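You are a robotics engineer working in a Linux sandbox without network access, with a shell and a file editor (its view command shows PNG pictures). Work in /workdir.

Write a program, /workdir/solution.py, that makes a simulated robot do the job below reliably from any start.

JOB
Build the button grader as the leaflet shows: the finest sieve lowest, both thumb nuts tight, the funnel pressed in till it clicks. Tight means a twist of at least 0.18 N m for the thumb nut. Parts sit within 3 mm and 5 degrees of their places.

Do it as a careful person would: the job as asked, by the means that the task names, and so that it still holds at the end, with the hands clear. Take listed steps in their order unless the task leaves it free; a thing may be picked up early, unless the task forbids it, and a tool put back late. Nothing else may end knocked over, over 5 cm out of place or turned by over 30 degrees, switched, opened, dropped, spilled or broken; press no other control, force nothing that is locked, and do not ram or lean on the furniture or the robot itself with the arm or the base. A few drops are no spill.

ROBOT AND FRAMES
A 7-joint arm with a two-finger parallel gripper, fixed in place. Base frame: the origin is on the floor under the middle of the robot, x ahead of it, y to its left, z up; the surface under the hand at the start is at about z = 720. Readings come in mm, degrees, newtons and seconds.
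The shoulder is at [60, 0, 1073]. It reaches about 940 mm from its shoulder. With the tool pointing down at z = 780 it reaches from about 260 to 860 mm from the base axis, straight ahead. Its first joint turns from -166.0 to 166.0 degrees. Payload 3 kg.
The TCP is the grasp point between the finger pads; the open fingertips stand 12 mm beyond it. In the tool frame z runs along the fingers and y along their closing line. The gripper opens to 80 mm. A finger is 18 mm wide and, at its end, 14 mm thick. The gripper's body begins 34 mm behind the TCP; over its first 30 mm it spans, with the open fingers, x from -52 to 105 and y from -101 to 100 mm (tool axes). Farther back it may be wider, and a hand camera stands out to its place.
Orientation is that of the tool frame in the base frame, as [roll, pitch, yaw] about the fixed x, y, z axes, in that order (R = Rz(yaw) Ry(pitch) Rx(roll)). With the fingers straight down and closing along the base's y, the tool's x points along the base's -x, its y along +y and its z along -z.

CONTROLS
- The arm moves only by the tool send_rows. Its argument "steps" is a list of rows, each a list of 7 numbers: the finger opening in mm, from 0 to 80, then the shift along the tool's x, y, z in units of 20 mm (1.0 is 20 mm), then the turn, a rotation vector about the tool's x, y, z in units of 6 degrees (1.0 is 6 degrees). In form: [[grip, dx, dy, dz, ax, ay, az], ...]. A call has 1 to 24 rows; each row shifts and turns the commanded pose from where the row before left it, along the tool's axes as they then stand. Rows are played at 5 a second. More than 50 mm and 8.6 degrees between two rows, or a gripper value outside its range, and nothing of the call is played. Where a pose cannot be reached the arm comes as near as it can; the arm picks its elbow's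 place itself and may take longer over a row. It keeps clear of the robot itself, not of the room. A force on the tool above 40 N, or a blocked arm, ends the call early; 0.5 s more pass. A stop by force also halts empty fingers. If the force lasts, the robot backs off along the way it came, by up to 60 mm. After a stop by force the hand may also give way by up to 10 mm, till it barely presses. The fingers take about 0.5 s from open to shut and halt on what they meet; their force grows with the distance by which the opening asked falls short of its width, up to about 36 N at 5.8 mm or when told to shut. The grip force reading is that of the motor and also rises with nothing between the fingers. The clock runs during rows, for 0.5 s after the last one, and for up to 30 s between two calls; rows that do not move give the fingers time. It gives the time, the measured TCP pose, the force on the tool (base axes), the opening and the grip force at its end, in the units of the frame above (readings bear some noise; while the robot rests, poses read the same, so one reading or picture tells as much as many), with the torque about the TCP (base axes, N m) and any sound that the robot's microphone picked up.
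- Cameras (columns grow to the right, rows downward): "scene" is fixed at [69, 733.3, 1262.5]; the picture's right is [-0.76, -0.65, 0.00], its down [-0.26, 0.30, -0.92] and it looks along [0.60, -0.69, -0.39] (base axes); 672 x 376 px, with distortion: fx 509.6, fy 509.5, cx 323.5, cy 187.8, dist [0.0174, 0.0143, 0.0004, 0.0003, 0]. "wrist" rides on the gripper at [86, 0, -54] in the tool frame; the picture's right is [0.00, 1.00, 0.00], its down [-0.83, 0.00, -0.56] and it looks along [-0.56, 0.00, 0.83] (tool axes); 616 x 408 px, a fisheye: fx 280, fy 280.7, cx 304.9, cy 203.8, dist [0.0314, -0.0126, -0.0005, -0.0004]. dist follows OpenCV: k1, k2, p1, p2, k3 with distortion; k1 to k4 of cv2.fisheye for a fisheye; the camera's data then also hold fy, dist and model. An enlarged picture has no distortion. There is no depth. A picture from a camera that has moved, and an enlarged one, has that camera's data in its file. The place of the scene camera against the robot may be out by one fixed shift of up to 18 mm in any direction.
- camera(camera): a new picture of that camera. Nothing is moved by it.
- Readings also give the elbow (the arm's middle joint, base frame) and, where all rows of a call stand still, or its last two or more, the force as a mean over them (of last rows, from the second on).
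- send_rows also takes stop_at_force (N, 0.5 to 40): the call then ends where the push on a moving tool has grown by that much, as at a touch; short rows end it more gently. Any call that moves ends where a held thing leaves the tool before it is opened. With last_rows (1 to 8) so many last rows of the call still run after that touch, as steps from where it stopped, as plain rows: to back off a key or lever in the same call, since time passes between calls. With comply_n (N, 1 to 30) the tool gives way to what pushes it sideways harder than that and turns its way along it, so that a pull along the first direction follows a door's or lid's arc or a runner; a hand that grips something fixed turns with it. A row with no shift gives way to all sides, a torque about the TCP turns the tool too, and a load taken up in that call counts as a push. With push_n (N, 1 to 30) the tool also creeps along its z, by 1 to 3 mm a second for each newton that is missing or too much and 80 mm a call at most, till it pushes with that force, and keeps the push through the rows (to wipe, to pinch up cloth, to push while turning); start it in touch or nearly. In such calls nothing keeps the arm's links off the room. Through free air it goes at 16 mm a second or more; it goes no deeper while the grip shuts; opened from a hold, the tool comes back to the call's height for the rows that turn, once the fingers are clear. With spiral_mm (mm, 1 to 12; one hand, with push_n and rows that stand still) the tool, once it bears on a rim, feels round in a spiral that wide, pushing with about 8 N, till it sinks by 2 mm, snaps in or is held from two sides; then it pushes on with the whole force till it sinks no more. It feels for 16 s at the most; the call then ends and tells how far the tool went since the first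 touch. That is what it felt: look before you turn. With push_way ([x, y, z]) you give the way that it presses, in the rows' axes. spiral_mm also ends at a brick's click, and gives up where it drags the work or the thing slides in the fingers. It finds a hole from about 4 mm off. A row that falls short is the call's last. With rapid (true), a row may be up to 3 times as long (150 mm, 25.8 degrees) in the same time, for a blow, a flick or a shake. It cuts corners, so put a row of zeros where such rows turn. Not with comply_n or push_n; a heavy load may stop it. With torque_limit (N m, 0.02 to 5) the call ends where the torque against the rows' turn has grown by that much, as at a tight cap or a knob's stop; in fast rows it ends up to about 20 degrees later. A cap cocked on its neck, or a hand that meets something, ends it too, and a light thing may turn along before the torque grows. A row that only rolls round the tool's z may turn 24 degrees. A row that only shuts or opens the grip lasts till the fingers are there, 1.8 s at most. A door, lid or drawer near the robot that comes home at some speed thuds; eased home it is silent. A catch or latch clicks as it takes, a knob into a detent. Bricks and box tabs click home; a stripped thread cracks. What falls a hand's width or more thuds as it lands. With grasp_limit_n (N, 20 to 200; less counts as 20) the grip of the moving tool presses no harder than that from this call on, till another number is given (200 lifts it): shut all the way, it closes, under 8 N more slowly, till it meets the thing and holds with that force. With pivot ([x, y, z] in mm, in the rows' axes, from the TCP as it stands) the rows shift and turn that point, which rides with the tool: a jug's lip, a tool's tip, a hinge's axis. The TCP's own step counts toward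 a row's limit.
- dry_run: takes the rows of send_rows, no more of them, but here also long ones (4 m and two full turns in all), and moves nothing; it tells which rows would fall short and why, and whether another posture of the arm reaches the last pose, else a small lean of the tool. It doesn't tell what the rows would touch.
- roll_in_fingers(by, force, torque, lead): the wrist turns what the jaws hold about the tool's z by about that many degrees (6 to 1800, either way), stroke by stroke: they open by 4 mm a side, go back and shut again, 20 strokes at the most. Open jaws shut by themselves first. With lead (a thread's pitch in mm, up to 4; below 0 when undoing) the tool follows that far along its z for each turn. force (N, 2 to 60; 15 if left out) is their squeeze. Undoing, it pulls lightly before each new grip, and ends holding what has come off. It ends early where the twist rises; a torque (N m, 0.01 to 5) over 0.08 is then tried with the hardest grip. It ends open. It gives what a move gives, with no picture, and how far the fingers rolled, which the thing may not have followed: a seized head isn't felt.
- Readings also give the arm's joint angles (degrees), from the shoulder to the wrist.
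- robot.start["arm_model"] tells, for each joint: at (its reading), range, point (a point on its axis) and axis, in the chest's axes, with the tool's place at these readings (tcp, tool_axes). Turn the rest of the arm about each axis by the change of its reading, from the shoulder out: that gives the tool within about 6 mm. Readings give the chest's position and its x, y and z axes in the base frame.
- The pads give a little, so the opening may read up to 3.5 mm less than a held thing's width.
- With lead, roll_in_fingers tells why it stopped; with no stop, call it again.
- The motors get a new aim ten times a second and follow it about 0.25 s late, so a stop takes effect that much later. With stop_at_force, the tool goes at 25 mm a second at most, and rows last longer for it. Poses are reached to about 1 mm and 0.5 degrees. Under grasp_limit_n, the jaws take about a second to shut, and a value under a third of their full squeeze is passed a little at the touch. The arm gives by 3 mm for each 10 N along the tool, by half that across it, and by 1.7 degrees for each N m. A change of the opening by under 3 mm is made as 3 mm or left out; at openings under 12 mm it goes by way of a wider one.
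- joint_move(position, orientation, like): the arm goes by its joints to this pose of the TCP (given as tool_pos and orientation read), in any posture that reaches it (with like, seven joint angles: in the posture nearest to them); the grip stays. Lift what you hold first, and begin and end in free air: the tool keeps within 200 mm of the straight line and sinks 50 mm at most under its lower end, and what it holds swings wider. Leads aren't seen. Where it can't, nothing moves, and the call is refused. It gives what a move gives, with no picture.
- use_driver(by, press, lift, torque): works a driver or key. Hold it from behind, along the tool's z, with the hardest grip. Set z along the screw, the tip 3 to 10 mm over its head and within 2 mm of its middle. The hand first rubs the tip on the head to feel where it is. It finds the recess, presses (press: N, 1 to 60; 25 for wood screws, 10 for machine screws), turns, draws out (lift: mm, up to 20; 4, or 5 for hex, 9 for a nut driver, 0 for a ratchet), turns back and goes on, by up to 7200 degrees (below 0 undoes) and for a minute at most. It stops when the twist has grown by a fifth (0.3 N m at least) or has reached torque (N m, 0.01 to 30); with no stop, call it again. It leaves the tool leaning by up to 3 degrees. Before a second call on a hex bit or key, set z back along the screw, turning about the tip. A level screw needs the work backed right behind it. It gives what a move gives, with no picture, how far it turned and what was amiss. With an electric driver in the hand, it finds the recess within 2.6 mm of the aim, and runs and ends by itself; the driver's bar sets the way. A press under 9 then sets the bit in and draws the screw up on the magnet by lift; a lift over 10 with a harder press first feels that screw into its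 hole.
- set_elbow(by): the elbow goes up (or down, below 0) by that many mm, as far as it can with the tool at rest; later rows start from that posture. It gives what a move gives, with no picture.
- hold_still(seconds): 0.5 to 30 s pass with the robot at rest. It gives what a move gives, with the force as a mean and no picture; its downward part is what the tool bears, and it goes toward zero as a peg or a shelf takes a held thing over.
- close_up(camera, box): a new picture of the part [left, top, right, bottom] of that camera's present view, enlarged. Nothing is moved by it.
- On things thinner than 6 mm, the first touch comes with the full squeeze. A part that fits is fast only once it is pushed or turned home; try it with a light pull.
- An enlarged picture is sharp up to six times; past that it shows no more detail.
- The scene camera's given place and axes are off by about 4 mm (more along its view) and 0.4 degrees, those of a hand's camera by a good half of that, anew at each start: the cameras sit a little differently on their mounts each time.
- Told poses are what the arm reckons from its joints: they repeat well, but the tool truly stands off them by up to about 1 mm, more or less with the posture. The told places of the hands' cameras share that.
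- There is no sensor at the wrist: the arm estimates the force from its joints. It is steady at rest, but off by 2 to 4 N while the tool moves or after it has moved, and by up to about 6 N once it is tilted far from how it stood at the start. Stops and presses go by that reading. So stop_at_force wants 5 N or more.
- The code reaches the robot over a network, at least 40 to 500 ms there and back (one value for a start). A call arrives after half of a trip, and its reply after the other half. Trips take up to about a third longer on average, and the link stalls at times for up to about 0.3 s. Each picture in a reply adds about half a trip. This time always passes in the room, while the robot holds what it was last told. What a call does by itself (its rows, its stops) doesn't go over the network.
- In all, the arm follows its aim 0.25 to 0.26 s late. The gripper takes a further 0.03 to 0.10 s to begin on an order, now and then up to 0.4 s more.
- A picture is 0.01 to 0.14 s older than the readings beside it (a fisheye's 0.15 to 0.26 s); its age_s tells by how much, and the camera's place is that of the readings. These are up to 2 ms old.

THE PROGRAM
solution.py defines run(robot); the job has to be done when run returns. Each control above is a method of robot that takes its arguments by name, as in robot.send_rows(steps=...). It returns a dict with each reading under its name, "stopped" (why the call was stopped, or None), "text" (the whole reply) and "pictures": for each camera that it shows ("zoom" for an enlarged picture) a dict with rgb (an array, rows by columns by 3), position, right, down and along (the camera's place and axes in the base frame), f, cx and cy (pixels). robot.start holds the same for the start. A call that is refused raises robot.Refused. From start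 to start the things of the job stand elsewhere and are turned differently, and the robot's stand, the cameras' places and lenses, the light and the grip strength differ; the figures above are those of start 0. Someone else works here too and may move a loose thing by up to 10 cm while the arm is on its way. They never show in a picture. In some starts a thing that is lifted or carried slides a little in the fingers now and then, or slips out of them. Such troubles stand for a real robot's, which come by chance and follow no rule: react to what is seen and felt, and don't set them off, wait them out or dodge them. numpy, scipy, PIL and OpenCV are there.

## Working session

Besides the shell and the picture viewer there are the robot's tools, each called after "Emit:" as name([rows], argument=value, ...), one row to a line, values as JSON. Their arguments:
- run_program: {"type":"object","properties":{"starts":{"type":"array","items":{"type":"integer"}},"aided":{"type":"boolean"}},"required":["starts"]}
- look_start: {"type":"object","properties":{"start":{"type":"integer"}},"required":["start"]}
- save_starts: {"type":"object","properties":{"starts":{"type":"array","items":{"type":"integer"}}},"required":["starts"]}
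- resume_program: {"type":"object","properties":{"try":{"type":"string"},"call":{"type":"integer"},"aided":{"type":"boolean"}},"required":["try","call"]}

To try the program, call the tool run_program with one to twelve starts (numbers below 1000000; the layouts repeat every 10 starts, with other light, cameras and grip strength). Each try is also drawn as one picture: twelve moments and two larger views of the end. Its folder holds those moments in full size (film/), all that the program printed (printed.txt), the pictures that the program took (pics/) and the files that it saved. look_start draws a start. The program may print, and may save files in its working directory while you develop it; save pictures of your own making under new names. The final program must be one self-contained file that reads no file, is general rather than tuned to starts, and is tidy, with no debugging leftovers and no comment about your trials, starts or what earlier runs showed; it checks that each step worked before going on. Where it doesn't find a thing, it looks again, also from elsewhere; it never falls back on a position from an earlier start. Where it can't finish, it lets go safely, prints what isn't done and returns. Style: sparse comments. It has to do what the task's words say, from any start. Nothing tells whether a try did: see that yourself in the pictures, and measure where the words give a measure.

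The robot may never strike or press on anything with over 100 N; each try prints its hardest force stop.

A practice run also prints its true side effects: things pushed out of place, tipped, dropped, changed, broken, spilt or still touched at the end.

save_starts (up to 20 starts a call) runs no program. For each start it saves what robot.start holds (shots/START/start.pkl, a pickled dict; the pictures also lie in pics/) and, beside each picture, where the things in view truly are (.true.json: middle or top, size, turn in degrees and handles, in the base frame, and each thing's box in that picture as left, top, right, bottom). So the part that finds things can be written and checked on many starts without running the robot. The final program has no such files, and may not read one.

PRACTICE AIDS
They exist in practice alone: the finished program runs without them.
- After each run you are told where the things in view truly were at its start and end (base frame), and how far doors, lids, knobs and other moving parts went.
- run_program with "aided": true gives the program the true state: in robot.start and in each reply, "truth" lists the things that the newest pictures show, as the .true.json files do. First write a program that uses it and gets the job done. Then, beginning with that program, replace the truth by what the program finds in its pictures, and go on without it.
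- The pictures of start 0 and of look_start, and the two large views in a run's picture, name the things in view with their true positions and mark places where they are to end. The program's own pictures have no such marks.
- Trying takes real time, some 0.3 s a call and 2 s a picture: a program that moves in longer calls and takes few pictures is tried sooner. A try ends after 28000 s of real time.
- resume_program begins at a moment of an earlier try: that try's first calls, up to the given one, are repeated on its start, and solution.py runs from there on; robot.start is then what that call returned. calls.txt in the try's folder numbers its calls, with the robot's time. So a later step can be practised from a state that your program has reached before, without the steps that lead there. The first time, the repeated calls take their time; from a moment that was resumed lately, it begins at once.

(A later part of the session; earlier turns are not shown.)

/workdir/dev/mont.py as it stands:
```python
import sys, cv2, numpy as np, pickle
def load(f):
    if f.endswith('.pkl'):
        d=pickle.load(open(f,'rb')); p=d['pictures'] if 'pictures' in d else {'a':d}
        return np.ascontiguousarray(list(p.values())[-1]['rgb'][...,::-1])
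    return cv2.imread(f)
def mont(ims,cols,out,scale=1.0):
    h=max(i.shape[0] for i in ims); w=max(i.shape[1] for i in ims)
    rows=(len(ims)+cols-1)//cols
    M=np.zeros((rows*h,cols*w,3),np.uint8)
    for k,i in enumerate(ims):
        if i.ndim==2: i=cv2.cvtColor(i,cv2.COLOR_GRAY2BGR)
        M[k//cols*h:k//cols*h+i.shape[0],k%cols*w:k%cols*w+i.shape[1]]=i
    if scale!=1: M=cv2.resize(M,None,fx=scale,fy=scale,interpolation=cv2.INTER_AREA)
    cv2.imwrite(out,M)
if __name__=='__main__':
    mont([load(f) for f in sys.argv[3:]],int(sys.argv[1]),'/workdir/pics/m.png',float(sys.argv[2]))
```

```bash
cd /workdir && cat src/c_motion.py src/d_bench.py
```

```text
# ---------------------------------------------------------------- the arm and the room it needs

def ball_row(a, b, radius, count):
    return np.c_[np.linspace(a, b, count), np.full(count, radius)]


FOREARM_BALLS = np.vstack([ball_row((0, -10, 0), (0, 82, 0), 51.5, 6), ball_row((0, 82, -40), (0, 60, -200), 40, 5),
                           ball_row((0, 20, -220), (0, 0, -320), 60, 3)])
WRIST_BALLS = np.vstack([ball_row((-88, 0, -45), (-88, 0, 72), 49, 6), ball_row((-30, 0, -5), (-60, 0, -15), 52, 2)])
HAND_BALLS = np.vstack([ball_row((0, -80, -55), (0, 80, -55), 23, 13), ball_row((0, -80, -90), (0, 85, -90), 26, 9),
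                        ball_row((40, -40, -128), (54, -54, -128), 27, 2), ball_row((40, 0, -95), (75, 0, -80), 10, 4),
                        ball_row((91, 0, -62), (91, 0, -76), 20, 2), ball_row((-38, -8, -64), (-38, 8, -64), 19, 2),
                        ball_row((-38, -8, -88), (-38, 8, -88), 19, 2), ball_row((-15, -56, -96), (-15, 56, -96), 18, 7),
                        ball_row((15, -56, -96), (15, 56, -96), 18, 7)])
UPPER_ARM, FOREARM, LONGEST_REACH = 326.6, 392.8, 715.5
ROLL_RANGE, MAST_AZIMUTH = (-200.0, 110.0), 143.0


def arm_balls(p, R, opening):
    """Spheres round the fingers, hand, wrist and forearm at n tool poses, and the reach left over."""
    z = R[..., 2]
    flange = p - 207 * z
    back = inward = unit(flat(SHOULDER - flange))
    for _ in range(3):
        lead = back + 0.15 * inward
        offset = unit(lead - (lead * z).sum(axis=-1, keepdims=True) * z)
        wrist = flange + 88 * offset
        reach = np.linalg.norm(SHOULDER - wrist, axis=-1)
        corner = (FOREARM ** 2 + reach ** 2 - UPPER_ARM ** 2) / (2 * FOREARM * reach)
        slope = np.arcsin((SHOULDER - wrist)[:, 2] / reach) + np.arccos(corner.clip(-1, 1)) + np.radians(12.1)
        back = unit(flat(SHOULDER - wrist)) * np.cos(slope)[:, None] + UP * np.sin(slope)[:, None]
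    side = np.cross(z, offset)
    links = ((p, R, finger_balls(opening + 0 * reach)), (p, R, HAND_BALLS[None]),
             (wrist, np.stack([offset, side, z], axis=-1), WRIST_BALLS[None]),
             (wrist, np.stack([np.cross(back, side), side, -back], axis=-1), FOREARM_BALLS[None]))
    centres = [origin[:, None] + balls[..., :3] @ axes.swapaxes(1, 2) for origin, axes, balls in links]
    return np.hstack(centres), np.hstack([balls[0, :, 3] for _, _, balls in links]), LONGEST_REACH - reach


def polar(p, R):
    """Tool poses as azimuth, radius and height about the shoulder, two angles of lean, and roll."""
    angle = azimuth(p - SHOULDER)
    local = turn(-angle[..., None] * UP) @ R
    axis = np.cross(-UP, local[..., 2])
    lean = unit(axis) * np.degrees(np.arccos((-local[..., 2, 2:]).clip(-1, 1)))
    roll = wrap(210 - azimuth((turn(-lean) @ local)[..., 0])) - 30
    return np.stack([angle, np.linalg.norm(flat(p - SHOULDER), axis=-1), p[..., 2], lean[..., 0], lean[..., 1], roll], -1)


def from_polar(c):
    c = np.asarray(c, float)
    p = flat(SHOULDER) + heading(c[..., 0]) * c[..., 1:2] + UP * c[..., 2:3]
    return p, turn(c[..., :1] * UP) @ turn(c[..., 3:] * [1, 1, 0]) @ pointing_down(180 - c[..., 5])


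def eased(count):
    """Fractions of a way that start and end gently."""
    steps = np.minimum(np.minimum(np.arange(count) + 1, count - np.arange(count)), 3)
    return np.cumsum(steps) / steps.sum()


def swing(start, goal, pace=42):
    """Tool poses from start to goal round the shoulder, one for each row."""
    a, b = polar(start.p, start.R), polar(goal.p, goal.R)
    change = b - a
    way = np.linalg.norm([np.radians(change[0]) * max(a[1], b[1]), change[1], change[2]])
    angle = abs(change[0] - change[5]) + np.linalg.norm(change[3:5])
    return from_polar(a + eased(int(max(way / pace, angle / pace * 5.6)) + 3)[:, None] * change)


class Room:
    """What stands on and round the table: upright blocks with round corners, and loose points."""

    def __init__(self, blocks, cloud=None):
        self.blocks, self.cloud = blocks, cloud

    def gaps(self, centres, radii):
        gap = np.full(centres.shape[:-1], 99.0)
        for pose, half, corner, top in self.blocks:
            local = (centres - pose.p)[..., :2] @ turn(UP * pose.yaw)[:2, :2]
            beside = np.linalg.norm(np.maximum(abs(local) - half, 0), axis=-1) - corner
            gap = np.minimum(gap, np.hypot(np.maximum(beside, 0), np.maximum(centres[..., 2] - pose.p[2] - top, 0)))
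        if self.cloud is not None:
            gap = np.minimum(gap, self.cloud.query(centres, distance_upper_bound=99)[0])
        return gap - radii

    def clearance(self, p, R, opening, load=None):
        """The least gap that the arm leaves at each pose; below zero where it can't be there."""
        centres, radii, spare = arm_balls(p, R, opening)
        gaps, fingers = self.gaps(centres, radii), len(finger_balls(0))
        gaps[:, :fingers] = 2 * gaps[:, :fingers] - 2
        gaps[:, fingers:] = np.minimum(gaps, 1.5 * (centres[..., 2] - TABLE - radii))[:, fingers:]
        least = gaps.min(axis=1)
        if load is not None:
            least = np.minimum(least, self.gaps(p[:, None] + load @ R.swapaxes(1, 2), 0).min(axis=1))
        return np.where(spare > 0, least, -99.0)


class Arm:
    def __init__(self, robot):
        self.robot, self.state = robot, robot.start
        self.opening, self.mount = float(min(80, round(self.width))), np.zeros(6)
        self.clicks = 0

    @property
    def pose(self):
        R = Rotation.from_euler("xyz", self.state["orientation"], degrees=True).as_matrix()
        return Pose(np.array(self.state["tool_pos"], float), R)

    @property
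    def width(self):
        return self.state["gripper_width"]

    def call(self, control, **arguments):
        """Runs a control and returns why it stopped, if it did."""
        try:
            self.state = getattr(self.robot, control)(**arguments)
        except self.robot.Refused as refusal:
            raise Failed(f"{control} was refused: {refusal}") from None
        heard = [line for line in self.state["text"].splitlines() if line.startswith("heard")]
        self.clicks += any(sound in line for line in heard for sound in ("snap", "click"))
        if "held thing left" in (self.state["stopped"] or ""):
            raise Failed("it slipped out of the fingers")
        return self.state["stopped"]

    def follow(self, path, **options):
        while path:
            rows, here = [], self.pose
            while path and len(rows) < 24:
                step = here.inverse() @ path[0]
                share = 1 / max(1, np.linalg.norm(step.p) / 48, np.linalg.norm(rotvec(step.R)) / 8.3)
                shift, spin = step.p * share, rotvec(step.R) * share
                rows.append([self.opening, *(shift / 20).tolist(), *(spin / 6).tolist()])
                here, path = here @ Pose(shift, turn(spin)), path[int(share == 1):]
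            if self.call("send_rows", steps=rows, **options):
                return self.state["stopped"]
        return None

    def line(self, goal, pace, **options):
        """Goes straight to goal, by pace mm in each row."""
        start = self.pose
        shift, spin = goal.p - start.p, rotvec(goal.R @ start.R.T)
        count = int(max(np.linalg.norm(shift) / pace, np.linalg.norm(spin) / 6)) + 1
        shares = eased(count + 2) if pace > 20 and count > 1 else np.arange(1, count + 1) / count
        return self.follow([Pose(start.p + s * shift, turn(s * spin) @ start.R) for s in shares], **options)

    def move(self, goal, tolerance=3.0, pace=35):
        """Goes straight to goal through free air and makes sure of getting there."""
        for attempt in range(4):
            miss = self.pose.inverse() @ goal
            if np.linalg.norm(miss.p) < tolerance and np.linalg.norm(rotvec(miss.R)) < 0.7 * tolerance:
                return
            if self.line(goal, pace):
                raise Failed(f"the arm stopped: {self.state['stopped']}")
        if np.linalg.norm(self.pose.p - goal.p) > tolerance + 3:
            raise Failed("the arm fell short")

    def feel(self, goal, beyond=0.0, slack=1.5):
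        """Goes down to goal, and a little beyond, unless it meets something. Returns how far above goal it ends."""
        for attempt in range(4):
            height = self.pose.p[2]
            self.line(goal.shifted(-UP * beyond), 8, stop_at_force=7)
            if self.pose.p[2] < goal.p[2] + slack or self.pose.p[2] > height - 1:
                break
        return self.pose.p[2] - goal.p[2]

    def rise(self, by):
        self.move(self.pose.shifted(UP * by), tolerance=5.0, pace=18)

    def travel(self, goal, room, load=None, careful=False):
        """Rises as far as the room needs, swings over and comes down on goal."""
        start, options = self.pose, []
        for height in min(start.p[2], goal.p[2]) + np.arange(0, 420, 20):
            ends = [end.shifted(UP * max(0, height - end.p[2])) for end in (start, goal)]
            p, R = swing(*ends, pace=42 if load is None else 28)
            options.append((min(room.clearance(p, R, self.opening, load).min(), 25), -height, ends[0], p, R))
            if options[-1][0] == 25:
                break
        _, _, top, p, R = max(options, key=lambda option: option[:2])
        self.move(top, tolerance=8.0)
        if self.follow([Pose(*pose) for pose in zip(p, R)]):
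            raise Failed(f"the arm stopped: {self.state['stopped']}")
        if careful:
            self.straighten()
            if self.feel(goal, slack=4.0) > 4:
                raise Failed("the hand met something on its way down")
        self.move(goal)
        self.straighten()

    def move_joints(self, place, like):
        """Goes by the joints to a polar pose, elbow up; False where the arm finds no way."""
        p, R = from_polar(place)
        angles = Rotation.from_matrix(R).as_euler("xyz", degrees=True)
        try:
            self.call("joint_move", position=p.tolist(), orientation=angles.tolist(),
                      like=[float(a) for a in (place[0], like[0], 0, like[1], 0, like[2], place[5])])
        except Failed:
            return False
        return True

    def straighten(self):
        """Brings the elbow over the line from shoulder to hand, as arm_balls takes it to be."""
        joints = self.state["joint angles"]
        if abs(joints[2]) > 7 and not self.move_joints(polar(self.pose.p, self.pose.R), joints[1::2]):
            self.call("set_elbow", by=100)

    def leave_start(self, place):
        if self.move_joints(place, (0, 115, 65)):
            return
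        here = polar(self.pose.p, self.pose.R)
        if here[0] > MAST_AZIMUTH - 30:
            # The forearm lies behind the pedestal's mast: back off, fold up and pass inside it.
            for angle, radius, z in ((max(here[0], MAST_AZIMUTH + 3), 540, here[2]), (174, 500, 1180),
                                     (176, 300, 1350), (176, 110, 1450)):
                self.follow([Pose(*pose) for pose in zip(*swing(self.pose, Pose(*from_polar([angle, radius, z, 0, 0, 90]))))])
                for _ in range(2):
                    self.call("set_elbow", by=200)
            self.move_joints([min(place[0], 80), 110, 1450, 0, 0, 90], (-45, 95, 130))
            self.move_joints(place, (0, 115, 65))

    def grip(self, opening):
        self.opening = float(opening)
        self.call("send_rows", steps=[[self.opening, 0, 0, 0, 0, 0, 0]] * 2)

    def look(self):
        self.call("hold_still", seconds=0.5)
        return View(self.robot.camera(camera="wrist")["pictures"]["wrist"], self.pose, self.width, self.mount)

    def zoom(self, view, point, size):
        """An enlarged picture of what lies round a point in view, in a list; empty if that is out of sight."""
        limits = np.array(view.rgb.shape[1::-1])
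        middle = view.project(point)
        half = np.clip(view.f[0] * size / np.linalg.norm(point - view.camera()[0]) / 2, 40, 190)
        if (middle < 10).any() or (middle > limits - 10).any():
            return []
        middle = middle.clip(half, limits - half)
        box = np.r_[middle - half, middle + half].astype(int).tolist()
        picture = self.robot.close_up(camera="wrist", box=box)["pictures"]["zoom"]
        return [View(picture, self.pose, self.width, self.mount)]


# ---------------------------------------------------------------- what is where

FOOTPRINTS = {  # half sides, corner radius, top
    "base": (((84.1, 54.3), 0, PLATE_TOP),),
    "ring": (((0, 0), 45, 28),),
    "lid": (((0, 0), 45, 11), ((0, 0), 18, 34)),
    "bar": (((82, 27), 0, 10),),
    "nut": (((0, 0), 13.3, 14),),
    "funnel": (((0, 0), 29, 43),),
}


def ring_colour(views, pose):
    """Hue and saturation of a ring's wall, against the table beside it."""
    circle = heading(np.arange(0.0, 360, 10))
    wall = np.vstack([circle * WALL_RADIUS + UP * z for z in (12, 18, 24)])
    own, table = (np.median(np.vstack([view.colours(pose.points(points)) for view in views]), axis=0) + 1
                  for points in (wall, np.vstack([circle * 62, circle * 75])))
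    balanced = own / table
    return cv2.cvtColor(np.float32([[balanced / balanced.max()]]), cv2.COLOR_RGB2HSV)[0, 0, :2]


def colour_misfit(name, hue, saturation):
    if name not in HUES:
        return 100 * max(0, saturation - 0.15)
    return abs(wrap(hue - HUES[name])) + 150 * max(0, 0.45 - saturation)


class Bench:
    """The table with the base, the loose parts and the parts already seated."""

    def __init__(self, arm):
        self.arm, self.base, self.cloud, self.hull = arm, None, None, None
        self.loose, self.seated = {}, {}

    def seat(self, name):
        if name in NUTS:
            return self.base @ Pose(np.array([ROD_OFFSET * (2 * NUTS.index(name) - 1), 0, NUT_SEAT]))
        height = {"clamp bar": BAR_SEAT, "funnel": FUNNEL_SEAT}.get(name, PLATE_TOP + STACK_PITCH * ORDER.index(name))
        return self.base.shifted(UP * height)

    def room(self, things):
        """The room with the base, the surroundings and these parts, given by name and pose."""
        blocks = [(pose, *block) for name, pose in [("base", self.base), *things.items()]
                  for block in FOOTPRINTS[kind_of(name)]]
        rods = [(self.base @ Pose(np.array([x, 0, 0])), (0, 0), 3.4, ROD_TOP) for x in (-ROD_OFFSET, ROD_OFFSET)]
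        return Room(blocks + rods, self.cloud)

    def room_now(self, without=None):
        return self.room({name: pose for name, pose in {**self.loose, **self.seated}.items() if name != without})

    def room_then(self, name):
        """The room as it will be when it is this part's turn."""
        turn_of = ORDER.index
        later = {other: pose for other, pose in self.loose.items() if turn_of(other) > turn_of(name)}
        return self.room({**later, **{other: self.seat(other) for other in ORDER[:turn_of(name)]}})

    def travel(self, goal, load=None, careful=False):
        room = self.room_now() if self.base else Room([])
        room.blocks.append((upright((0, 0)), (2000, 2000), 0, 45 if self.base else 290))
        self.arm.travel(goal, room, load, careful)

    def look_from(self, angle, radius, z, roll=0):
        self.travel(Pose(*from_polar([angle, radius, z, 0, 0, roll])))
        return self.arm.look()

    def find_base(self):
        """Sweeps the room, beginning where the fixed camera aims."""
        scene = self.arm.robot.start["pictures"]["scene"]
        eye, along = np.array(scene["position"]), np.array(scene["along"])
        aim = azimuth(eye + along * (TABLE - eye[2]) / along[2] - SHOULDER)
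        for swept in (0, -35, 35, -70, 70, -110, 110):
            angle = float(np.clip(aim + swept, -110, 85))
            if swept == 0:
                self.arm.leave_start([angle - 12, 560, 1090, 0, 0, 0])
            views = [self.look_from(angle + side, 560, 1090) for side in (-12, 12)]
            places = Chart(views, SHOULDER + 650 * heading(angle), 480, 1.5).find("base", 3)
            fits = [(rough + score, pose) for rough, place in places
                    for score, pose in [fit(views, "base", place, (2, 2, 2, 0, 0, 1.5))]]
            score, pose = max(fits, key=lambda item: item[0])
            if score > 0.8 and self.measure_base(upright(pose.p, 0, pose.yaw), views):
                return views
        raise Failed("the base is nowhere to be seen")

    def measure_base(self, guess, views):
        """Looks at the base from three sides, which also tells how the camera sits on the hand."""
        self.base, close = guess, []
        angle, radius = polar(guess.p, pointing_down(0))[:2]
        for roll in (0, 90, -90):
            p, R = from_polar([angle, min(radius - 20, 740), 975, 0, 0, roll])
            self.travel(Pose(p + 50 * R[:, 0], R))
            view = self.arm.look()
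            close += [view, *self.arm.zoom(view, guess.p + UP * 40, 260)]
        score, pose, mount = EdgeFit(close, SHAPES["base"], guess, (3, 3, 0, 0, 0, 1.5),
                                     mount_spread=(2, 2, 2, 0.3, 0.3, 0.3)).solve()
        if score < 0.45:
            self.base = None
            return False
        self.base = pose
        self.arm.mount += mount
        views += [view for view in close if view.fisheye is not None]
        return True

    def survey(self):
        views = self.find_base()
        angle = azimuth(self.base.p - SHOULDER)
        pairs = [[self.look_from(min(angle + side, 100) + step, 600, 1050) for step in (-2.5, 2.5)] for side in (-24, 0, 24)]
        self.search(views + sum(pairs, []))
        self.hull = Delaunay([pose.p[:2] for pose in [self.base, *self.loose.values()]])
        self.map_surroundings([depth_points(*pair) for pair in pairs])

    def map_surroundings(self, clouds):
        """Keeps what two pairs of views saw standing clear of the table, other than the kit."""
        points = np.vstack([cloud[cKDTree(np.vstack(clouds[:i] + clouds[i + 1:])).query(cloud)[0] < 15]
                            for i, cloud in enumerate(clouds)])
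        _, cell, counts = np.unique(points[:, :2] // 14, axis=0, return_inverse=True, return_counts=True)
        tops = np.array([np.median(points[cell.ravel() == i], axis=0) for i in np.flatnonzero(counts >= 2)])
        tops = tops[(tops[:, 2] > TABLE + 22) & (self.room_now().gaps(flat(tops), 0) > 18)]
        columns = [top - UP * drop for top in tops for drop in np.arange(0, top[2] - TABLE, 12)]
        self.cloud = cKDTree(columns) if columns else None

    def search(self, views=()):
        """Finds the parts that are not yet seated, looking from more places while one is missing."""
        angle, views = azimuth(self.base.p - SHOULDER), list(views)
        wanted = [name for name in ORDER if name not in self.seated]
        rounds = [[(side, 600, 1050, 0) for side in (-24, 0, 24)] + [(10, 470, 1070, 0), (-10, 470, 1070, 0)],
                  [(-40, 500, 1070, 0), (-12, 700, 1010, -80), (0, 740, 1010, -175), (12, 700, 1010, 80), (40, 500, 1070, 0)]]
        for stations in ([[]] if views else []) + rounds:
            views += [self.look_from(min(angle + side, 105), *rest) for side, *rest in stations]
            self.loose = self.identify(views, wanted)
            if len(self.loose) == len(wanted):
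                return

    def identify(self, views, wanted):
        chart, found = Chart(views, self.base.p, 540, 1.25), {}

        def sightings(kind, count, least):
            return [pose for score, pose in chart.find(kind, count) if score > least
                    and self.room({**found, **self.seated}).gaps(pose.p, 0) > 5]

        for kind in ("lid", "bar", "funnel"):
            names = [name for name in wanted if kind_of(name) == kind]
            found.update(zip(names, sightings(kind, 2, 0.52) if names else ()))
        names = [name for name in wanted if name in RINGS]
        rings = sightings("ring", len(names) + 2, 0.55)[:len(names)] if names else []
        if rings:
            colours = [ring_colour(views, pose) for pose in rings]
            misfit = np.array([[colour_misfit(name, *colour) for colour in colours] for name in names])
            found.update((names[i], rings[j]) for i, j in zip(*linear_sum_assignment(misfit ** 2)) if misfit[i, j] < 30)
        found.update(zip([name for name in wanted if name in NUTS], sightings("nut", 5, 0.6)))
        return found
```

```bash
cd /workdir && cat src/e_plan.py src/f_job.py; cat dev/rec.py dev/mk.py dev/res.py dev/x_drop.py
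```

```text
# ---------------------------------------------------------------- choosing grips

@dataclass
class Handling:
    opening: float          # of the fingers on their way in and out
    width: float            # that they read while they hold the part
    heights: tuple          # of the TCP over the part's underside, the surest first
    play: tuple             # how far the part may shift and turn in the fingers
    pitches: range          # of the tool about its closing line
    leans: tuple = (0,)     # of the tool across it; the part tips as the fingers shut
    walls: tuple = (0,)     # places of the TCP along the closing line
    offsets: range = (0,)   # and across it
    slides: tuple = (0,)    # of the part on the table as the fingers shut


HANDLING = {
    "ring": Handling(18, 5.5, (21, 31), (2.5, 1, 3, 3, 5, 0), range(-40, 41, 10), (0, 8, 16), (WALL_RADIUS, -WALL_RADIUS)),
    "lid": Handling(50, 36, (27, 35), (2.5, 0.7, 3, 1, 5, 0), range(-30, 31, 10)),
    "bar": Handling(62, 53.1, (13.8,), (3, 0.7, 2, 1.5, 4, 1), range(-35, 36, 7), (0, -4, 4), (0,), range(-72, 73, 12), (0, -9, 9)),
    "nut": Handling(35, 25, (15,), (2, 0.5, 2, 0.5, 4, 0), range(-35, 36, 7)),
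    "funnel": Handling(70, 57, (38,), (2.5, 0.7, 3, 1, 5, 0), range(-35, 36, 7)),
}
ENOUGH_ROOM, AMPLE_ROOM = 7.0, 18.0


@dataclass
class Grip:
    """The tool's pose in the part's frame as it takes hold, and once the fingers have squared the part."""
    taking: Pose
    holding: Pose
    opening: float
    cost: float
    seats: bool             # whether the part can be seated without another grip


@cache
def grips(kind):
    h, pad, options = HANDLING[kind], np.array([0, 0, 7.0]), []
    for z, pitch, lean, y, x, slide in product(h.heights, h.pitches, h.leans, h.walls, h.offsets, h.slides):
        pitched, opening = turn([0, pitch, 0]), h.opening + 2 * abs(slide)
        dip = 9 * np.sin(np.radians(abs(pitch))) + 5 * np.cos(np.radians(pitch)) - 5
        holding = Pose(np.array([x, y, z + dip]), pointing_down(0)) @ Pose(pad - pitched @ pad, pitched)
        rise = 0 if y else (opening / 2 + 9) * np.sin(np.radians(abs(lean)))
        taking = Pose(holding.p + [0, slide, rise], turn([-lean if y > 0 else lean, 0, 0]) @ holding.R)
        cost = 0.1 * abs(pitch) + 0.5 * abs(lean) + 0.04 * abs(x) + 0.15 * abs(slide) + 0.4 * (z - h.heights[0])
        seats = kind == "lid" or (pitch == 0 and abs(x) < 20 and z == h.heights[0])
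        options.append(Grip(taking, holding, opening, cost, seats))
    return options


def underside(kind, holding):
    """Points of a held part's underside, in tool axes."""
    outline = flat(SHAPES[kind].rims()[0][::4])
    return holding.inverse().points(np.vstack([outline, 0.6 * outline[::2], np.zeros(3)]))


def rate(room, kind, places, tools, openings=None, step=4.0):
    """Rates each tool pose, given in the part's frame, at each place and each turn that leaves the part alike.

    Returns the best turn's room to spare, and the part's yaw for it, by place and tool pose.
    """
    yaws = np.arange(0, 360, 180.0 if kind == "bar" else step)
    turned = np.array([place.R for place in places])[:, None] @ turn(yaws[:, None] * UP)
    p = np.array([place.p for place in places])[:, None, None] + np.einsum("ayij,tj->atyi", turned, [t.p for t in tools])
    R = turned[:, None] @ np.array([t.R for t in tools])[None, :, None]
    p, R, shape = p.reshape(-1, 3), R.reshape(-1, 3, 3), p.shape[:3]
    openings = np.broadcast_to(np.reshape(openings or HANDLING[kind].opening, (-1, 1)), shape).ravel()
    spare, roll = np.minimum(room.clearance(p, R, openings), AMPLE_ROOM), polar(p, R)[:, 5]
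    spare = np.where((roll > ROLL_RANGE[0]) & (roll < ROLL_RANGE[1]), spare - abs(roll - 20) / 150, -99).reshape(shape)
    return spare.max(axis=2), yaws[spare.argmax(axis=2)]


def best_turn(room, kind, place, tool, opening=None):
    spare, yaw = rate(room, kind, [place], [tool], opening, step=2.0)
    return spare[0, 0], place @ Pose(np.zeros(3), turn(UP * yaw[0, 0]))


def headroom(room, kind, place):
    """How far a part stays from tall things when it is lifted straight up."""
    return room.gaps(place.points(underside(kind, Pose(np.zeros(3)))) + UP * 70, 0).min()


def choose_grip(bench, name, room, to_seat):
    """The room to spare and the best grip for taking a part from where it lies."""
    kind = kind_of(name)
    options = [grip for grip in grips(kind) if grip.seats or not to_seat]
    spare = rate(room, kind, [bench.loose[name]], [grip.taking for grip in options],
                 [grip.opening for grip in options])[0][0]
    if to_seat:
        spare = np.minimum(spare, rate(bench.room({}), kind, [bench.seat(name)], [grip.holding for grip in options])[0][0])
    best = np.argmax(spare + 3 * np.minimum(spare - ENOUGH_ROOM, 0) - [grip.cost for grip in options])
    return min(spare[best], headroom(room, kind, bench.loose[name]) + 2), options[best]


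def choose_spot(bench, name, holding, shunned=()):
    """A free place on the table where the held part can be set down and later be taken squarely."""
    kind, now = kind_of(name), bench.room_now(without=name)
    now.blocks += [(pose, (0, 0), 30, 30) for pose in shunned]
    grid = np.stack(np.meshgrid(*map(np.arange, bench.hull.min_bound, bench.hull.max_bound, (24, 24))), -1).reshape(-1, 2)
    spots = [upright(xy, 0, yaw) for xy in grid[bench.hull.find_simplex(grid) >= 0]
             for yaw in (range(0, 180, 30) if kind == "bar" else (0,))]
    outline = underside(kind, Pose(np.zeros(3)))
    free = now.gaps(np.array([spot.points(outline) for spot in spots]), 0).min(axis=1).clip(0, 45)
    chosen = np.argsort(-free)[:250]
    spots, free = [spots[i] for i in chosen], free[chosen]
    square = min(grips(kind), key=lambda grip: grip.cost).taking
    spare = np.minimum(rate(now, kind, spots, [holding], step=30.0)[0], rate(bench.room_then(name), kind, spots, [square], step=30.0)[0])
    way = np.array([np.linalg.norm(spot.p - bench.arm.pose.p) for spot in spots])
    return spots[np.argmax(np.minimum(spare[:, 0], 2 * free - 6) + 0.2 * free - 0.01 * way)]


# ---------------------------------------------------------------- the job

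HOVER, GOOD_FIT = 60.0, 0.4
SNUG, TIGHT = 0.2, 0.3
APPROACH = {"ring": 20, "lid": 20, "bar": 40, "nut": 19, "funnel": 25}


class Job:
    def __init__(self, robot):
        self.arm = Arm(robot)
        self.bench = Bench(self.arm)
        self.held = self.holding = None
        self.tight = set()

    def sight(self, name, expected, spread, pivot=(0, 0, 0)):
        """Measures a part near where it is expected; None where it isn't there."""
        shape = SHAPES[kind_of(name)]
        views = [self.arm.look()]
        views += self.arm.zoom(views[0], expected.points(UP * shape.height), 2 * shape.radius + 35)
        score, pose = fit(views, kind_of(name), expected, spread, pivot)
        return pose if score > GOOD_FIT else None

    def take(self, name, to_seat):
        arm, bench, kind = self.arm, self.bench, kind_of(name)
        for attempt in range(3):
            room, planned = bench.room_now(without=name), bench.loose[name]
            grip = choose_grip(bench, name, room, to_seat)[1]
            spare, place = best_turn(room, kind, planned, grip.taking, grip.opening)
            if spare < -2:
                raise Failed("there is no room for the hand")
            arm.grip(grip.opening)
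            hover = (place @ grip.taking).shifted(UP * HOVER)
            bench.travel(hover, careful=spare < 12)
            place = self.sight(name, place, (3, 3, 0, 0, 0, 2 * (kind == "bar")))
            if place is None:
                raise Failed("it is not where it was")
            bench.loose[name] = place
            if np.linalg.norm(place.p - planned.p) < max(4, spare - 4):
                break
        tool = place @ grip.taking
        arm.move(tool.shifted(UP * 28), tolerance=1.0, pace=10)
        if arm.feel(tool) > 3.5:
            raise Failed("the hand met something on its way down")
        arm.grip(0)
        if abs(arm.width - HANDLING[kind].width) > 3:
            raise Failed("the fingers missed it")
        self.held, self.holding = name, grip.holding
        del bench.loose[name]
        arm.rise(HOVER)
        if headroom(room, kind, place) < 5:
            arm.move(arm.pose.shifted(15 * unit(flat(place.p - bench.base.p))), pace=8)

    def measure_hold(self):
        """Finds how the part really sits in the fingers."""
        handling = HANDLING[kind_of(self.held)]
        if abs(self.arm.width - handling.width) > 3:
            raise Failed("it slipped out of the fingers")
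        pose = self.sight(self.held, self.arm.pose @ self.holding.inverse(), handling.play, self.holding.points(UP * 6))
        if pose is None:
            raise Failed("it can't be made out in the fingers")
        self.holding = pose.inverse() @ self.arm.pose

    def carry_over(self, place, height, room):
        """Brings the held part level and centred over a place; returns the tool's pose for setting it down."""
        arm, kind = self.arm, kind_of(self.held)
        spare, place = best_turn(room, kind, place, self.holding)
        self.bench.travel((place @ self.holding).shifted(UP * (height + 15)), underside(kind, self.holding), spare < 12)
        self.measure_hold()
        tool = place @ self.holding
        arm.move(tool.shifted(UP * height), tolerance=0.6)
        return tool

    def let_go(self):
        self.arm.grip(HANDLING[kind_of(self.held)].opening)
        self.held = None
        self.arm.rise(HOVER)

    def set_aside(self):
        name, shunned = self.held, []
        for attempt in range(3):
            spot = choose_spot(self.bench, name, self.holding, shunned)
            if self.arm.feel(self.carry_over(spot, 25, self.bench.room_now()), beyond=4) < 3.5:
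                break
            shunned.append(spot)
            self.arm.rise(HOVER)
        lying = self.arm.pose @ self.holding.inverse()
        self.bench.loose[name] = upright(lying.p, 0, lying.yaw)
        self.let_go()

    def lower_onto_seat(self):
        seat, height = self.bench.seat(self.held), APPROACH[kind_of(self.held)]
        if self.held in NUTS:
            seat = seat.shifted(UP * THREAD_LENGTH)
        for attempt in range(3):
            tool = self.carry_over(seat, height, self.bench.room(self.bench.loose))
            if self.arm.feel(tool, beyond=4, slack=2.5) < 2.5:
                return
            self.arm.call("send_rows", steps=[[0] * 7] * 4, push_n=8, spiral_mm=3)
            if self.arm.feel(tool, beyond=4, slack=2.5) < 2.5:
                return
            self.arm.rise(height)
        raise Failed("it does not go onto its seat")

    def press_home(self):
        clicks = self.arm.clicks
        for force in (14, 18, 22, 26, 30):
            self.arm.call("send_rows", steps=[[0] * 7] * 8, push_n=force)
            if self.arm.clicks > clicks:
                return
        raise Failed("it does not click")

    def turn_nut(self, name, by, torque):
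        """Turns a nut down its rod; True where it takes that torque."""
        arm, bench = self.arm, self.bench
        nut = bench.seated[name]
        if self.held is None:
            arm.move(Pose(nut.p + UP * 16.5, pointing_down(arm.pose.yaw)), tolerance=1.0, pace=15)
        stopped = arm.call("roll_in_fingers", by=by, force=20, torque=torque, lead=THREAD_LEAD)
        arm.opening, self.held = arm.width, None
        height = max(nut.p[2] - THREAD_LEAD * arm.state["fingers rolled"] / 360, bench.seat(name).p[2])
        bench.seated[name] = nut.shifted(UP * (height - nut.p[2]))
        return "torque" in (stopped or "")

    def run_down(self, name):
        """Screws a nut down to the bar and no farther: one nut alone would tip it."""
        self.bench.seated[name] = self.bench.seat(name).shifted(UP * THREAD_LENGTH)
        for half in range(2):
            if self.turn_nut(name, 180 * THREAD_LENGTH / THREAD_LEAD, SNUG):
                break
        self.arm.rise(HOVER)

    def tighten(self):
        arm, bench = self.arm, self.bench
        for name in NUTS[::-1] * 6:
            if name not in self.tight:
                square = Pose(UP * 16.5, pointing_down(0))
                place = best_turn(bench.room({}), "nut", bench.seated[name], square)[1]
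                bench.travel((place @ square).shifted(UP * 45))
                # Near their limit the fingers may slip on a tight nut, which then still takes the lesser torque.
                if self.turn_nut(name, 200, SNUG) and (self.turn_nut(name, 90, TIGHT) or self.turn_nut(name, 90, SNUG)):
                    self.tight.add(name)
                arm.rise(45)

    def install(self, name):
        self.take(name, to_seat=True)
        self.lower_onto_seat()
        if name == "funnel":
            self.press_home()
        if name in NUTS:
            self.run_down(name)
        else:
            self.let_go()
        seat = self.bench.seat(name)
        pose = self.sight(name, seat, (1.5, 1.5, 2.5, 2.5, 2.5, 1 * (name == "clamp bar")))
        self.bench.seated[name] = seat

    def bring_in(self, current):
        """Moves parts that can't be taken squarely where they lie, before the growing stack shuts them in."""
        bench = self.bench
        for name in [name for name in ORDER if name in bench.loose]:
            then = bench.room_then(name)
            square = choose_grip(bench, name, then, True)[0]
            if square >= ENOUGH_ROOM:
                continue
            now, later = (choose_grip(bench, name, room, False)[0] for room in (bench.room_now(without=name), then))
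            if now > square + 1 if name == current else now > max(later + 2, ENOUGH_ROOM):
                self.take(name, to_seat=False)
                self.set_aside()

    def recover(self):
        if self.held and abs(self.arm.width - HANDLING[kind_of(self.held)].width) < 3:
            self.arm.rise(HOVER)
            self.set_aside()
        self.held = None
        self.arm.rise(HOVER)
        self.bench.search()

    def build(self):
        self.bench.survey()
        for name in ORDER:
            for attempt in range(5):
                try:
                    if name not in self.bench.loose:
                        raise Failed("it is nowhere to be seen")
                    self.bring_in(name)
                    self.install(name)
                    break
                except Failed as trouble:
                    print(f"{name}: {trouble}")
                    self.recover()
            else:
                return
            if name == NUTS[-1]:
                self.tighten()


def run(robot):
    job = Job(robot)
    try:
        job.build()
    except Failed as trouble:
        print(trouble)
    left = [name for name in ORDER if name not in job.bench.seated] + [f"tighten {n}" for n in NUTS if n not in job.tight]
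    print("Not done: " + ", ".join(left) if left else "The grader is built.")
import pickle as _pk
_n=[0]
_init=View.__init__
def _rec(self, picture, tool, opening, mount):
    _init(self, picture, tool, opening, mount)
    self.tag=_n[0]
    _pk.dump(dict(pictures={'w':picture}, tool_pos=tool.p.tolist(), orientation=Rotation.from_matrix(tool.R).as_euler('xyz',degrees=True).tolist(), gripper_width=opening, mount=mount.copy()), open(f'v{_n[0]:03d}.pkl','wb'))
    _n[0]+=1
View.__init__=_rec
np.set_printoptions(precision=1,suppress=True,linewidth=170)
import time as _t
_log=open('log.txt','w')
def _L(*a):
    print(*a,file=_log,flush=True)
_calls=[0]
_call=Arm.call
def _c(self,control,**k):
    try: return _call(self,control,**k)
    finally:
        s=self.state; kk={a:b for a,b in k.items() if a!='steps'}
        extra=[l for l in s['text'].split('\n') if not l.startswith(('clock','tool_pos','orientation','ft_force','wrist_torque','gripper','joint','elbow','chest','stops so','mean force','truth'))]
        if control!='hold_still': _L('   ',s['clock'],control,len(k.get('steps',[])),kk if control!='joint_move' else '',s['tool_pos'],s['orientation'],'F',s['ft_force'],'w',s['gripper_width'],s['gripper_force'],[e[:150] for e in extra] or '')
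Arm.call=_c
_fit=fit
def fit(views,kind,pose,spread,pivot=(0,0,0)):
    t=_t.process_time(); s,p=_fit(views,kind,pose,spread,pivot); d=pose.inverse()@p
    _L(f'  fit {kind} v{views[0].tag} score {s:.2f} at',p.p,f'tilt {p.tilt:.1f} change',d.p,rotvec(d.R),f'{_t.process_time()-t:.1f}s')
    T=[t for t in _truth[0] if (kind in t['name'] or kind=='ring' and t['name'] in RINGS)]
    if T:
        c=p.points(UP*SHAPES[kind].height/2); t=min(T,key=lambda t:np.linalg.norm(t['centre']-c)); _L('      truth',t['name'],t['centre'],'tilt',t['tilt'],'yaw',t['yaw'],'err',c-t['centre'])
    _pk.dump(([v.tag for v in views],kind,(pose.p,pose.R),spread,pivot,s,(p.p,p.R)),open(f'fit{views[0].tag:03d}.pkl','wb'))
    return s,p
def _trace(cls,name,show=lambda r:''):
    f=getattr(cls,name)
    def g(self,*a,**k):
        _L(name,*[x for x in a if isinstance(x,(str,bool))],{a:b for a,b in k.items() if isinstance(b,(str,bool))} or '')
        r=f(self,*a,**k)
        if show(r): _L(' ->',name,show(r))
        return r
    setattr(cls,name,g)
for _m in ('take','set_aside','lower_onto_seat','press_home','run_down','tighten','recover'): _trace(Job,_m)
_trace(Bench,'search'); _trace(Arm,'feel',lambda r:f'{r:.1f}')
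_bt=best_turn
def best_turn(room,kind,place,tool,opening=None):
    s,p=_bt(room,kind,place,tool,opening); t=p@tool
    _L(f'  best_turn spare {s:.0f} place',p.p,'grip',tool.p,f'tilt {tool.tilt:.0f} roll {polar(t.p,t.R)[5]:.0f}'); return s,p
_inst=Job.install
def _snap(self,name):
    b=self.bench; P=lambda p:(p.p,p.R)
    _pk.dump(dict(clock=self.arm.state['clock'],mount=self.arm.mount,opening=self.arm.opening,base=P(b.base),loose={n:P(p) for n,p in b.loose.items()},seated={n:P(p) for n,p in b.seated.items()},hull=b.hull.points,cloud=None if b.cloud is None else b.cloud.data.astype(np.float32)),open(f'snap_{name.split()[0]}.pkl','wb'))
    return _inst(self,name)
Job.install=_snap

_truth=[[]]
_look=Arm.look
class _Spy:
    def __init__(s,r): s._r=r
    def __getattr__(s,n):
        f=getattr(s._r,n)
        if n!='camera': return f
        def g(**k):
            r=f(**k); _truth[0]=r.get('truth',[]); _pk.dump(_truth[0],open(f't{_n[0]:03d}.pkl','wb')); return r
        return g
_run=run
def run(robot): _run(_Spy(robot))
_print=print
def print(*a,**k):
    if not k: _L('PRINT',*a)
    _print(*a,**k)
"""mk.py [extra.py]: writes solution.py from src (+ a throw-away tail)"""
import sys, glob
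src=''.join(open(f).read() for f in sorted(glob.glob('/workdir/src/[a-z]_*.py')))
for f in sys.argv[1:]: src+='\n\n'+open(f).read()
compile(src,'solution.py','exec')
open('/workdir/solution.py','w').write(src)
"""res.py RUN SNAP tail.py: solution = src + rec + restore(snap) + tail"""
import sys,subprocess,base64,zlib
run,snap,tail=sys.argv[1:4]
b=base64.b64encode(zlib.compress(open(f'/workdir/runs/{run}/snap_{snap}.pkl','rb').read())).decode()
open('/tmp/restore.py','w').write(f'''
import base64,zlib
def restore(robot):
    d=_pk.loads(zlib.decompress(base64.b64decode("{b}")))
    job=Job(_Spy(robot)); b=job.bench
    job.arm.mount+=d['mount']; job.arm.opening=d['opening']; b.base=Pose(*d['base'])
    b.loose={{n:Pose(*p) for n,p in d['loose'].items()}}; b.seated={{n:Pose(*p) for n,p in d['seated'].items()}}
    b.hull=Delaunay(d['hull']); b.cloud=None if d['cloud'] is None else cKDTree(d['cloud'])
    return job
def TR(job,names=('lid','bar','nut'),lo=860):
    T=[t for t in job.arm.robot.camera(camera='wrist')['truth'] if any(n in t['name'] for n in names) and t['centre'][2]>lo]
    return ' | '.join(f"{{t['name'].split()[-1]}} {{[int(c) for c in t['centre']]}} t{{t['tilt']}} y{{t['yaw']:.0f}} {{[int(c) for c in t['foot_top_z']]}}" for t in T)
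''')
subprocess.run(['python','/workdir/dev/mk.py','/workdir/dev/rec.py','/tmp/restore.py',tail],check=True)
def run(robot):
    job=Job(_Spy(robot)); arm,bench=job.arm,job.bench
    seed=int(abs(robot.start['pictures']['wrist']['rgb'].astype(int).sum()))
    rng=np.random.default_rng(seed)
    bench.survey()
    k=int(rng.choice([1,3,4,5,6,7,7,8,8]))
    def truth(name):
        return [t for t in _truth[0] if name.split()[-1]=='nut' and 'nut' in t['name'] or t['name']==name]
    for name in ORDER[:k]:
        for a in range(3):
            try: job.bring_in(name); job.install(name); break
            except Failed as e: print(name,e); job.recover()
    n=0
    for name in ORDER[k:]:
        for again in range(3 if name=='funnel' else 2):
            try:
                if name not in bench.loose: break
                job.bring_in(name); job.take(name,True)
                kind=kind_of(name); place=best_turn(bench.room(bench.loose),kind,bench.seat(name),job.holding)[1]
                goal=place@job.holding; z=max(goal.p[2]+APPROACH[kind]+15,TABLE+ROD_TOP+25+job.holding.p[2]+10)
                arm.move(Pose(np.r_[arm.pose.p[:2],z],arm.pose.R),tolerance=8)
                p,R=swing(arm.pose,Pose(np.r_[goal.p[:2],z],goal.R),28)
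                cut=int(rng.integers(2,len(p)-1)); rows=[]; here=arm.pose
                for i in range(min(cut+3,len(p),24)):
                    st=here.inverse()@Pose(p[i],R[i]); here=Pose(p[i],R[i])
                    rows.append([0 if i<cut else min(80,HANDLING[kind].opening+10),*(st.p/20).tolist(),*(rotvec(st.R)/6).tolist()])
                try: arm.call('send_rows',steps=rows)
                except Failed as e: print('row',e)
                job.held=None; arm.grip(80); lost=(arm.pose@job.holding.inverse()).p
                views=[]; angle,radius=polar(lost,pointing_down(0))[:2]
                for roll in (0,90,-90):
                    p,R=from_polar([angle,min(radius-20,740),1000,0,0,roll]); arm.travel(Pose(p+50*R[:,0],R),bench.room_now())
                    v=arm.look(); views+=[v,*arm.zoom(v,np.r_[lost[:2],TABLE+40],300)]
                T=truth(name); P=lambda p:(p.p,p.R)
                _pk.dump(dict(name=name,lost=lost,views=[v.tag for v in views],truth=_truth[0],base=P(bench.base),loose={a:P(p) for a,p in bench.loose.items()},seated={a:P(p) for a,p in bench.seated.items()},hull=bench.hull.points,cloud=None if bench.cloud is None else bench.cloud.data.astype(np.float32),clock=arm.state['clock'],mount=arm.mount,opening=arm.opening),open(f'snap_drop{n}.pkl','wb'))
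                t=min(T,key=lambda t:np.linalg.norm(flat(t['centre']-lost))) if T else None
                _L('DROP',n,name,'k',k,'from',lost.round(),'base dist',round(np.linalg.norm(flat(lost-bench.base.p))),t and (t['centre'],'tilt',t['tilt'],t['foot_top_z'],'ran',round(np.linalg.norm(flat(t['centre']-lost))))); n+=1
                if t and t['tilt']<2 and t['foot_top_z'][0]<721.5: bench.loose[name]=upright(t['centre'],0,t['yaw'])
            except Failed as e:
                _L('FAIL',name,e); job.held=None; arm.grip(60); arm.rise(100); bench.loose.pop(name,None)
```

```bash
cd /workdir && ls runs | tail -30; ls runs/025 | head; ls runs/025/* | head -30; cat dev/t11.py; cat dev/crop.py; grep -h DROP runs/025/*/log.txt | cut -c1-220
```

```text
022_start17
022_start18
022_start19
022_start24
022_start28
023_start13
024_start14
024_start20
024_start21
024_start22
024_start23
024_start25
024_start26
024_start27
024_start29
024_start34
024_start35
024_start38
025_start40
025_start41
025_start42
025_start43
025_start44
025_start45
025_start46
025_start47
025_start48
025_start49
025_start50
025_start53
import sys,glob,time,re; sys.path.insert(0,'/workdir/dev')
from crop import *
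from multiprocessing import Pool
np.set_printoptions(precision=1,suppress=True,linewidth=170)
def one(a):
    d=drop(*a); t=d['t']
    if t is None: return ''
    if t['tilt']<2 and t['foot_top_z'][0]<722: return ''
    kind=kind_of(d['name']); sh=SHAPES[kind]; t0=time.time()
    V=[v for v in d['V'] if v.fisheye is not None]
    ch=Chart(V,d['lost'],350,float(np.clip(sh.radius/18,1.25,2.5)))
    xy=ch.place(*np.indices((ch.size,ch.size))); allowed=np.ones((ch.size,ch.size))
    for n,p in {**d['loose'],**d['seated']}.items():
        if kind_of(n)==kind or {kind,kind_of(n)}<={'ring','lid'}: allowed*=np.linalg.norm(xy-p[0][:2],axis=-1)>15
    G=ch.hunt(kind,allowed); t1=time.time()
    err=lambda p: np.linalg.norm(p.points(UP*sh.height/2)-t['centre'])
    rank=[i for i,g in enumerate(G) if err(g)<12]
    F=[fit(V,kind,g,(2.5,2.5,3,5,5,2*(kind=='bar')),UP*sh.height) for g in G[:10]]
    s,p=max(F,key=lambda f:f[0]); oth=max([f[0] for f in F if err(f[1])>12],default=0)
    tilt=np.degrees(np.arccos(p.R[2,2]))
    return f"{a} {d['name']:16s} true tilt {t['tilt']:3.0f} z {t['centre'][2]:.0f} rank {rank[:3]} score {s:.2f} other {oth:.2f} err {err(p):.1f} tilt {tilt:.0f}  {t1-t0:.0f}s {time.time()-t1:.0f}s"
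A=[tuple(map(int,re.findall(r'start(\d+)/snap_drop(\d+)',f)[0])) for f in sorted(glob.glob('/workdir/runs/025_start*/snap_drop*.pkl'))]
cv2.setNumThreads(1)
with Pool(4) as P:
    for r in sorted(filter(None,P.map(one,A,1)),key=lambda r:r.split(') ')[1]): print(r)
import sys,pickle,numpy as np,cv2
sys.path.insert(0,'/workdir/dev')
from mont import mont
exec(''.join(open(f).read() for f in sorted(__import__('glob').glob('/workdir/src/[a-z]_*.py'))))
def view(run,tag):
    d=pickle.load(open(f'/workdir/runs/{run}/v{tag:03d}.pkl','rb'))
    return View(d['pictures']['w'],Pose(np.array(d['tool_pos']),Rotation.from_euler('xyz',d['orientation'],degrees=True).as_matrix()),d['gripper_width'],d['mount'])
def drop(s,n,run='025'):
    d=pickle.load(open(f'/workdir/runs/{run}_start{s}/snap_drop{n}.pkl','rb'))
    d['V']=[view(f'{run}_start{s}',t) for t in d['views']]
    T={}
    for t in d['views']:
        try: L=pickle.load(open(f'/workdir/runs/{run}_start{s}/t{t:03d}.pkl','rb'))
        except FileNotFoundError: continue
        for x in L: T[(x['name'],tuple(np.round(np.array(x['centre'])/25)))]=x
    name=d['name']; c=[t for t in T.values() if t['name']==name or 'nut' in name and 'nut' in t['name']]
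    known=[Pose(*p).p for p in list(d['loose'].values())+list(d['seated'].values())]
    if 'nut' in name: c=[t for t in c if all(np.linalg.norm(t['centre']-k-UP*7)>8 for k in known)] 
    d['t']=min(c,key=lambda t:np.linalg.norm(flat(t['centre']-d['lost']))) if c else None
    return d
if __name__=='__main__':
    ims=[]
    for a in sys.argv[1:]:
        d=drop(*map(int,a.split(':'))); c=np.array(d['t']['centre']); out=[]
        for v in d['V']:
            px=v.project(c); r=v.f[0]*SHAPES[kind_of(d['name'])].radius*1.7/np.linalg.norm(c-v.camera()[0])
            if sample(v.open,px[None,None])[0,0]>.9:
                out.append((r,cv2.resize(cv2.getRectSubPix(np.ascontiguousarray(v.rgb[...,::-1]),(int(2*r),int(2*r)),tuple(map(float,px))),(300,300),interpolation=cv2.INTER_CUBIC)))
        out=[o[1] for o in sorted(out,key=lambda o:-o[0])[:2]]; ims+=out+[np.zeros((300,300,3),np.uint8)]*(2-len(out))
    mont(ims,4,'/workdir/pics/m.png')ls: cannot access 'runs/025': No such file or directory
ls: cannot access 'runs/025/*': No such file or directory
grep: runs/025/*/log.txt: No such file or directory
```

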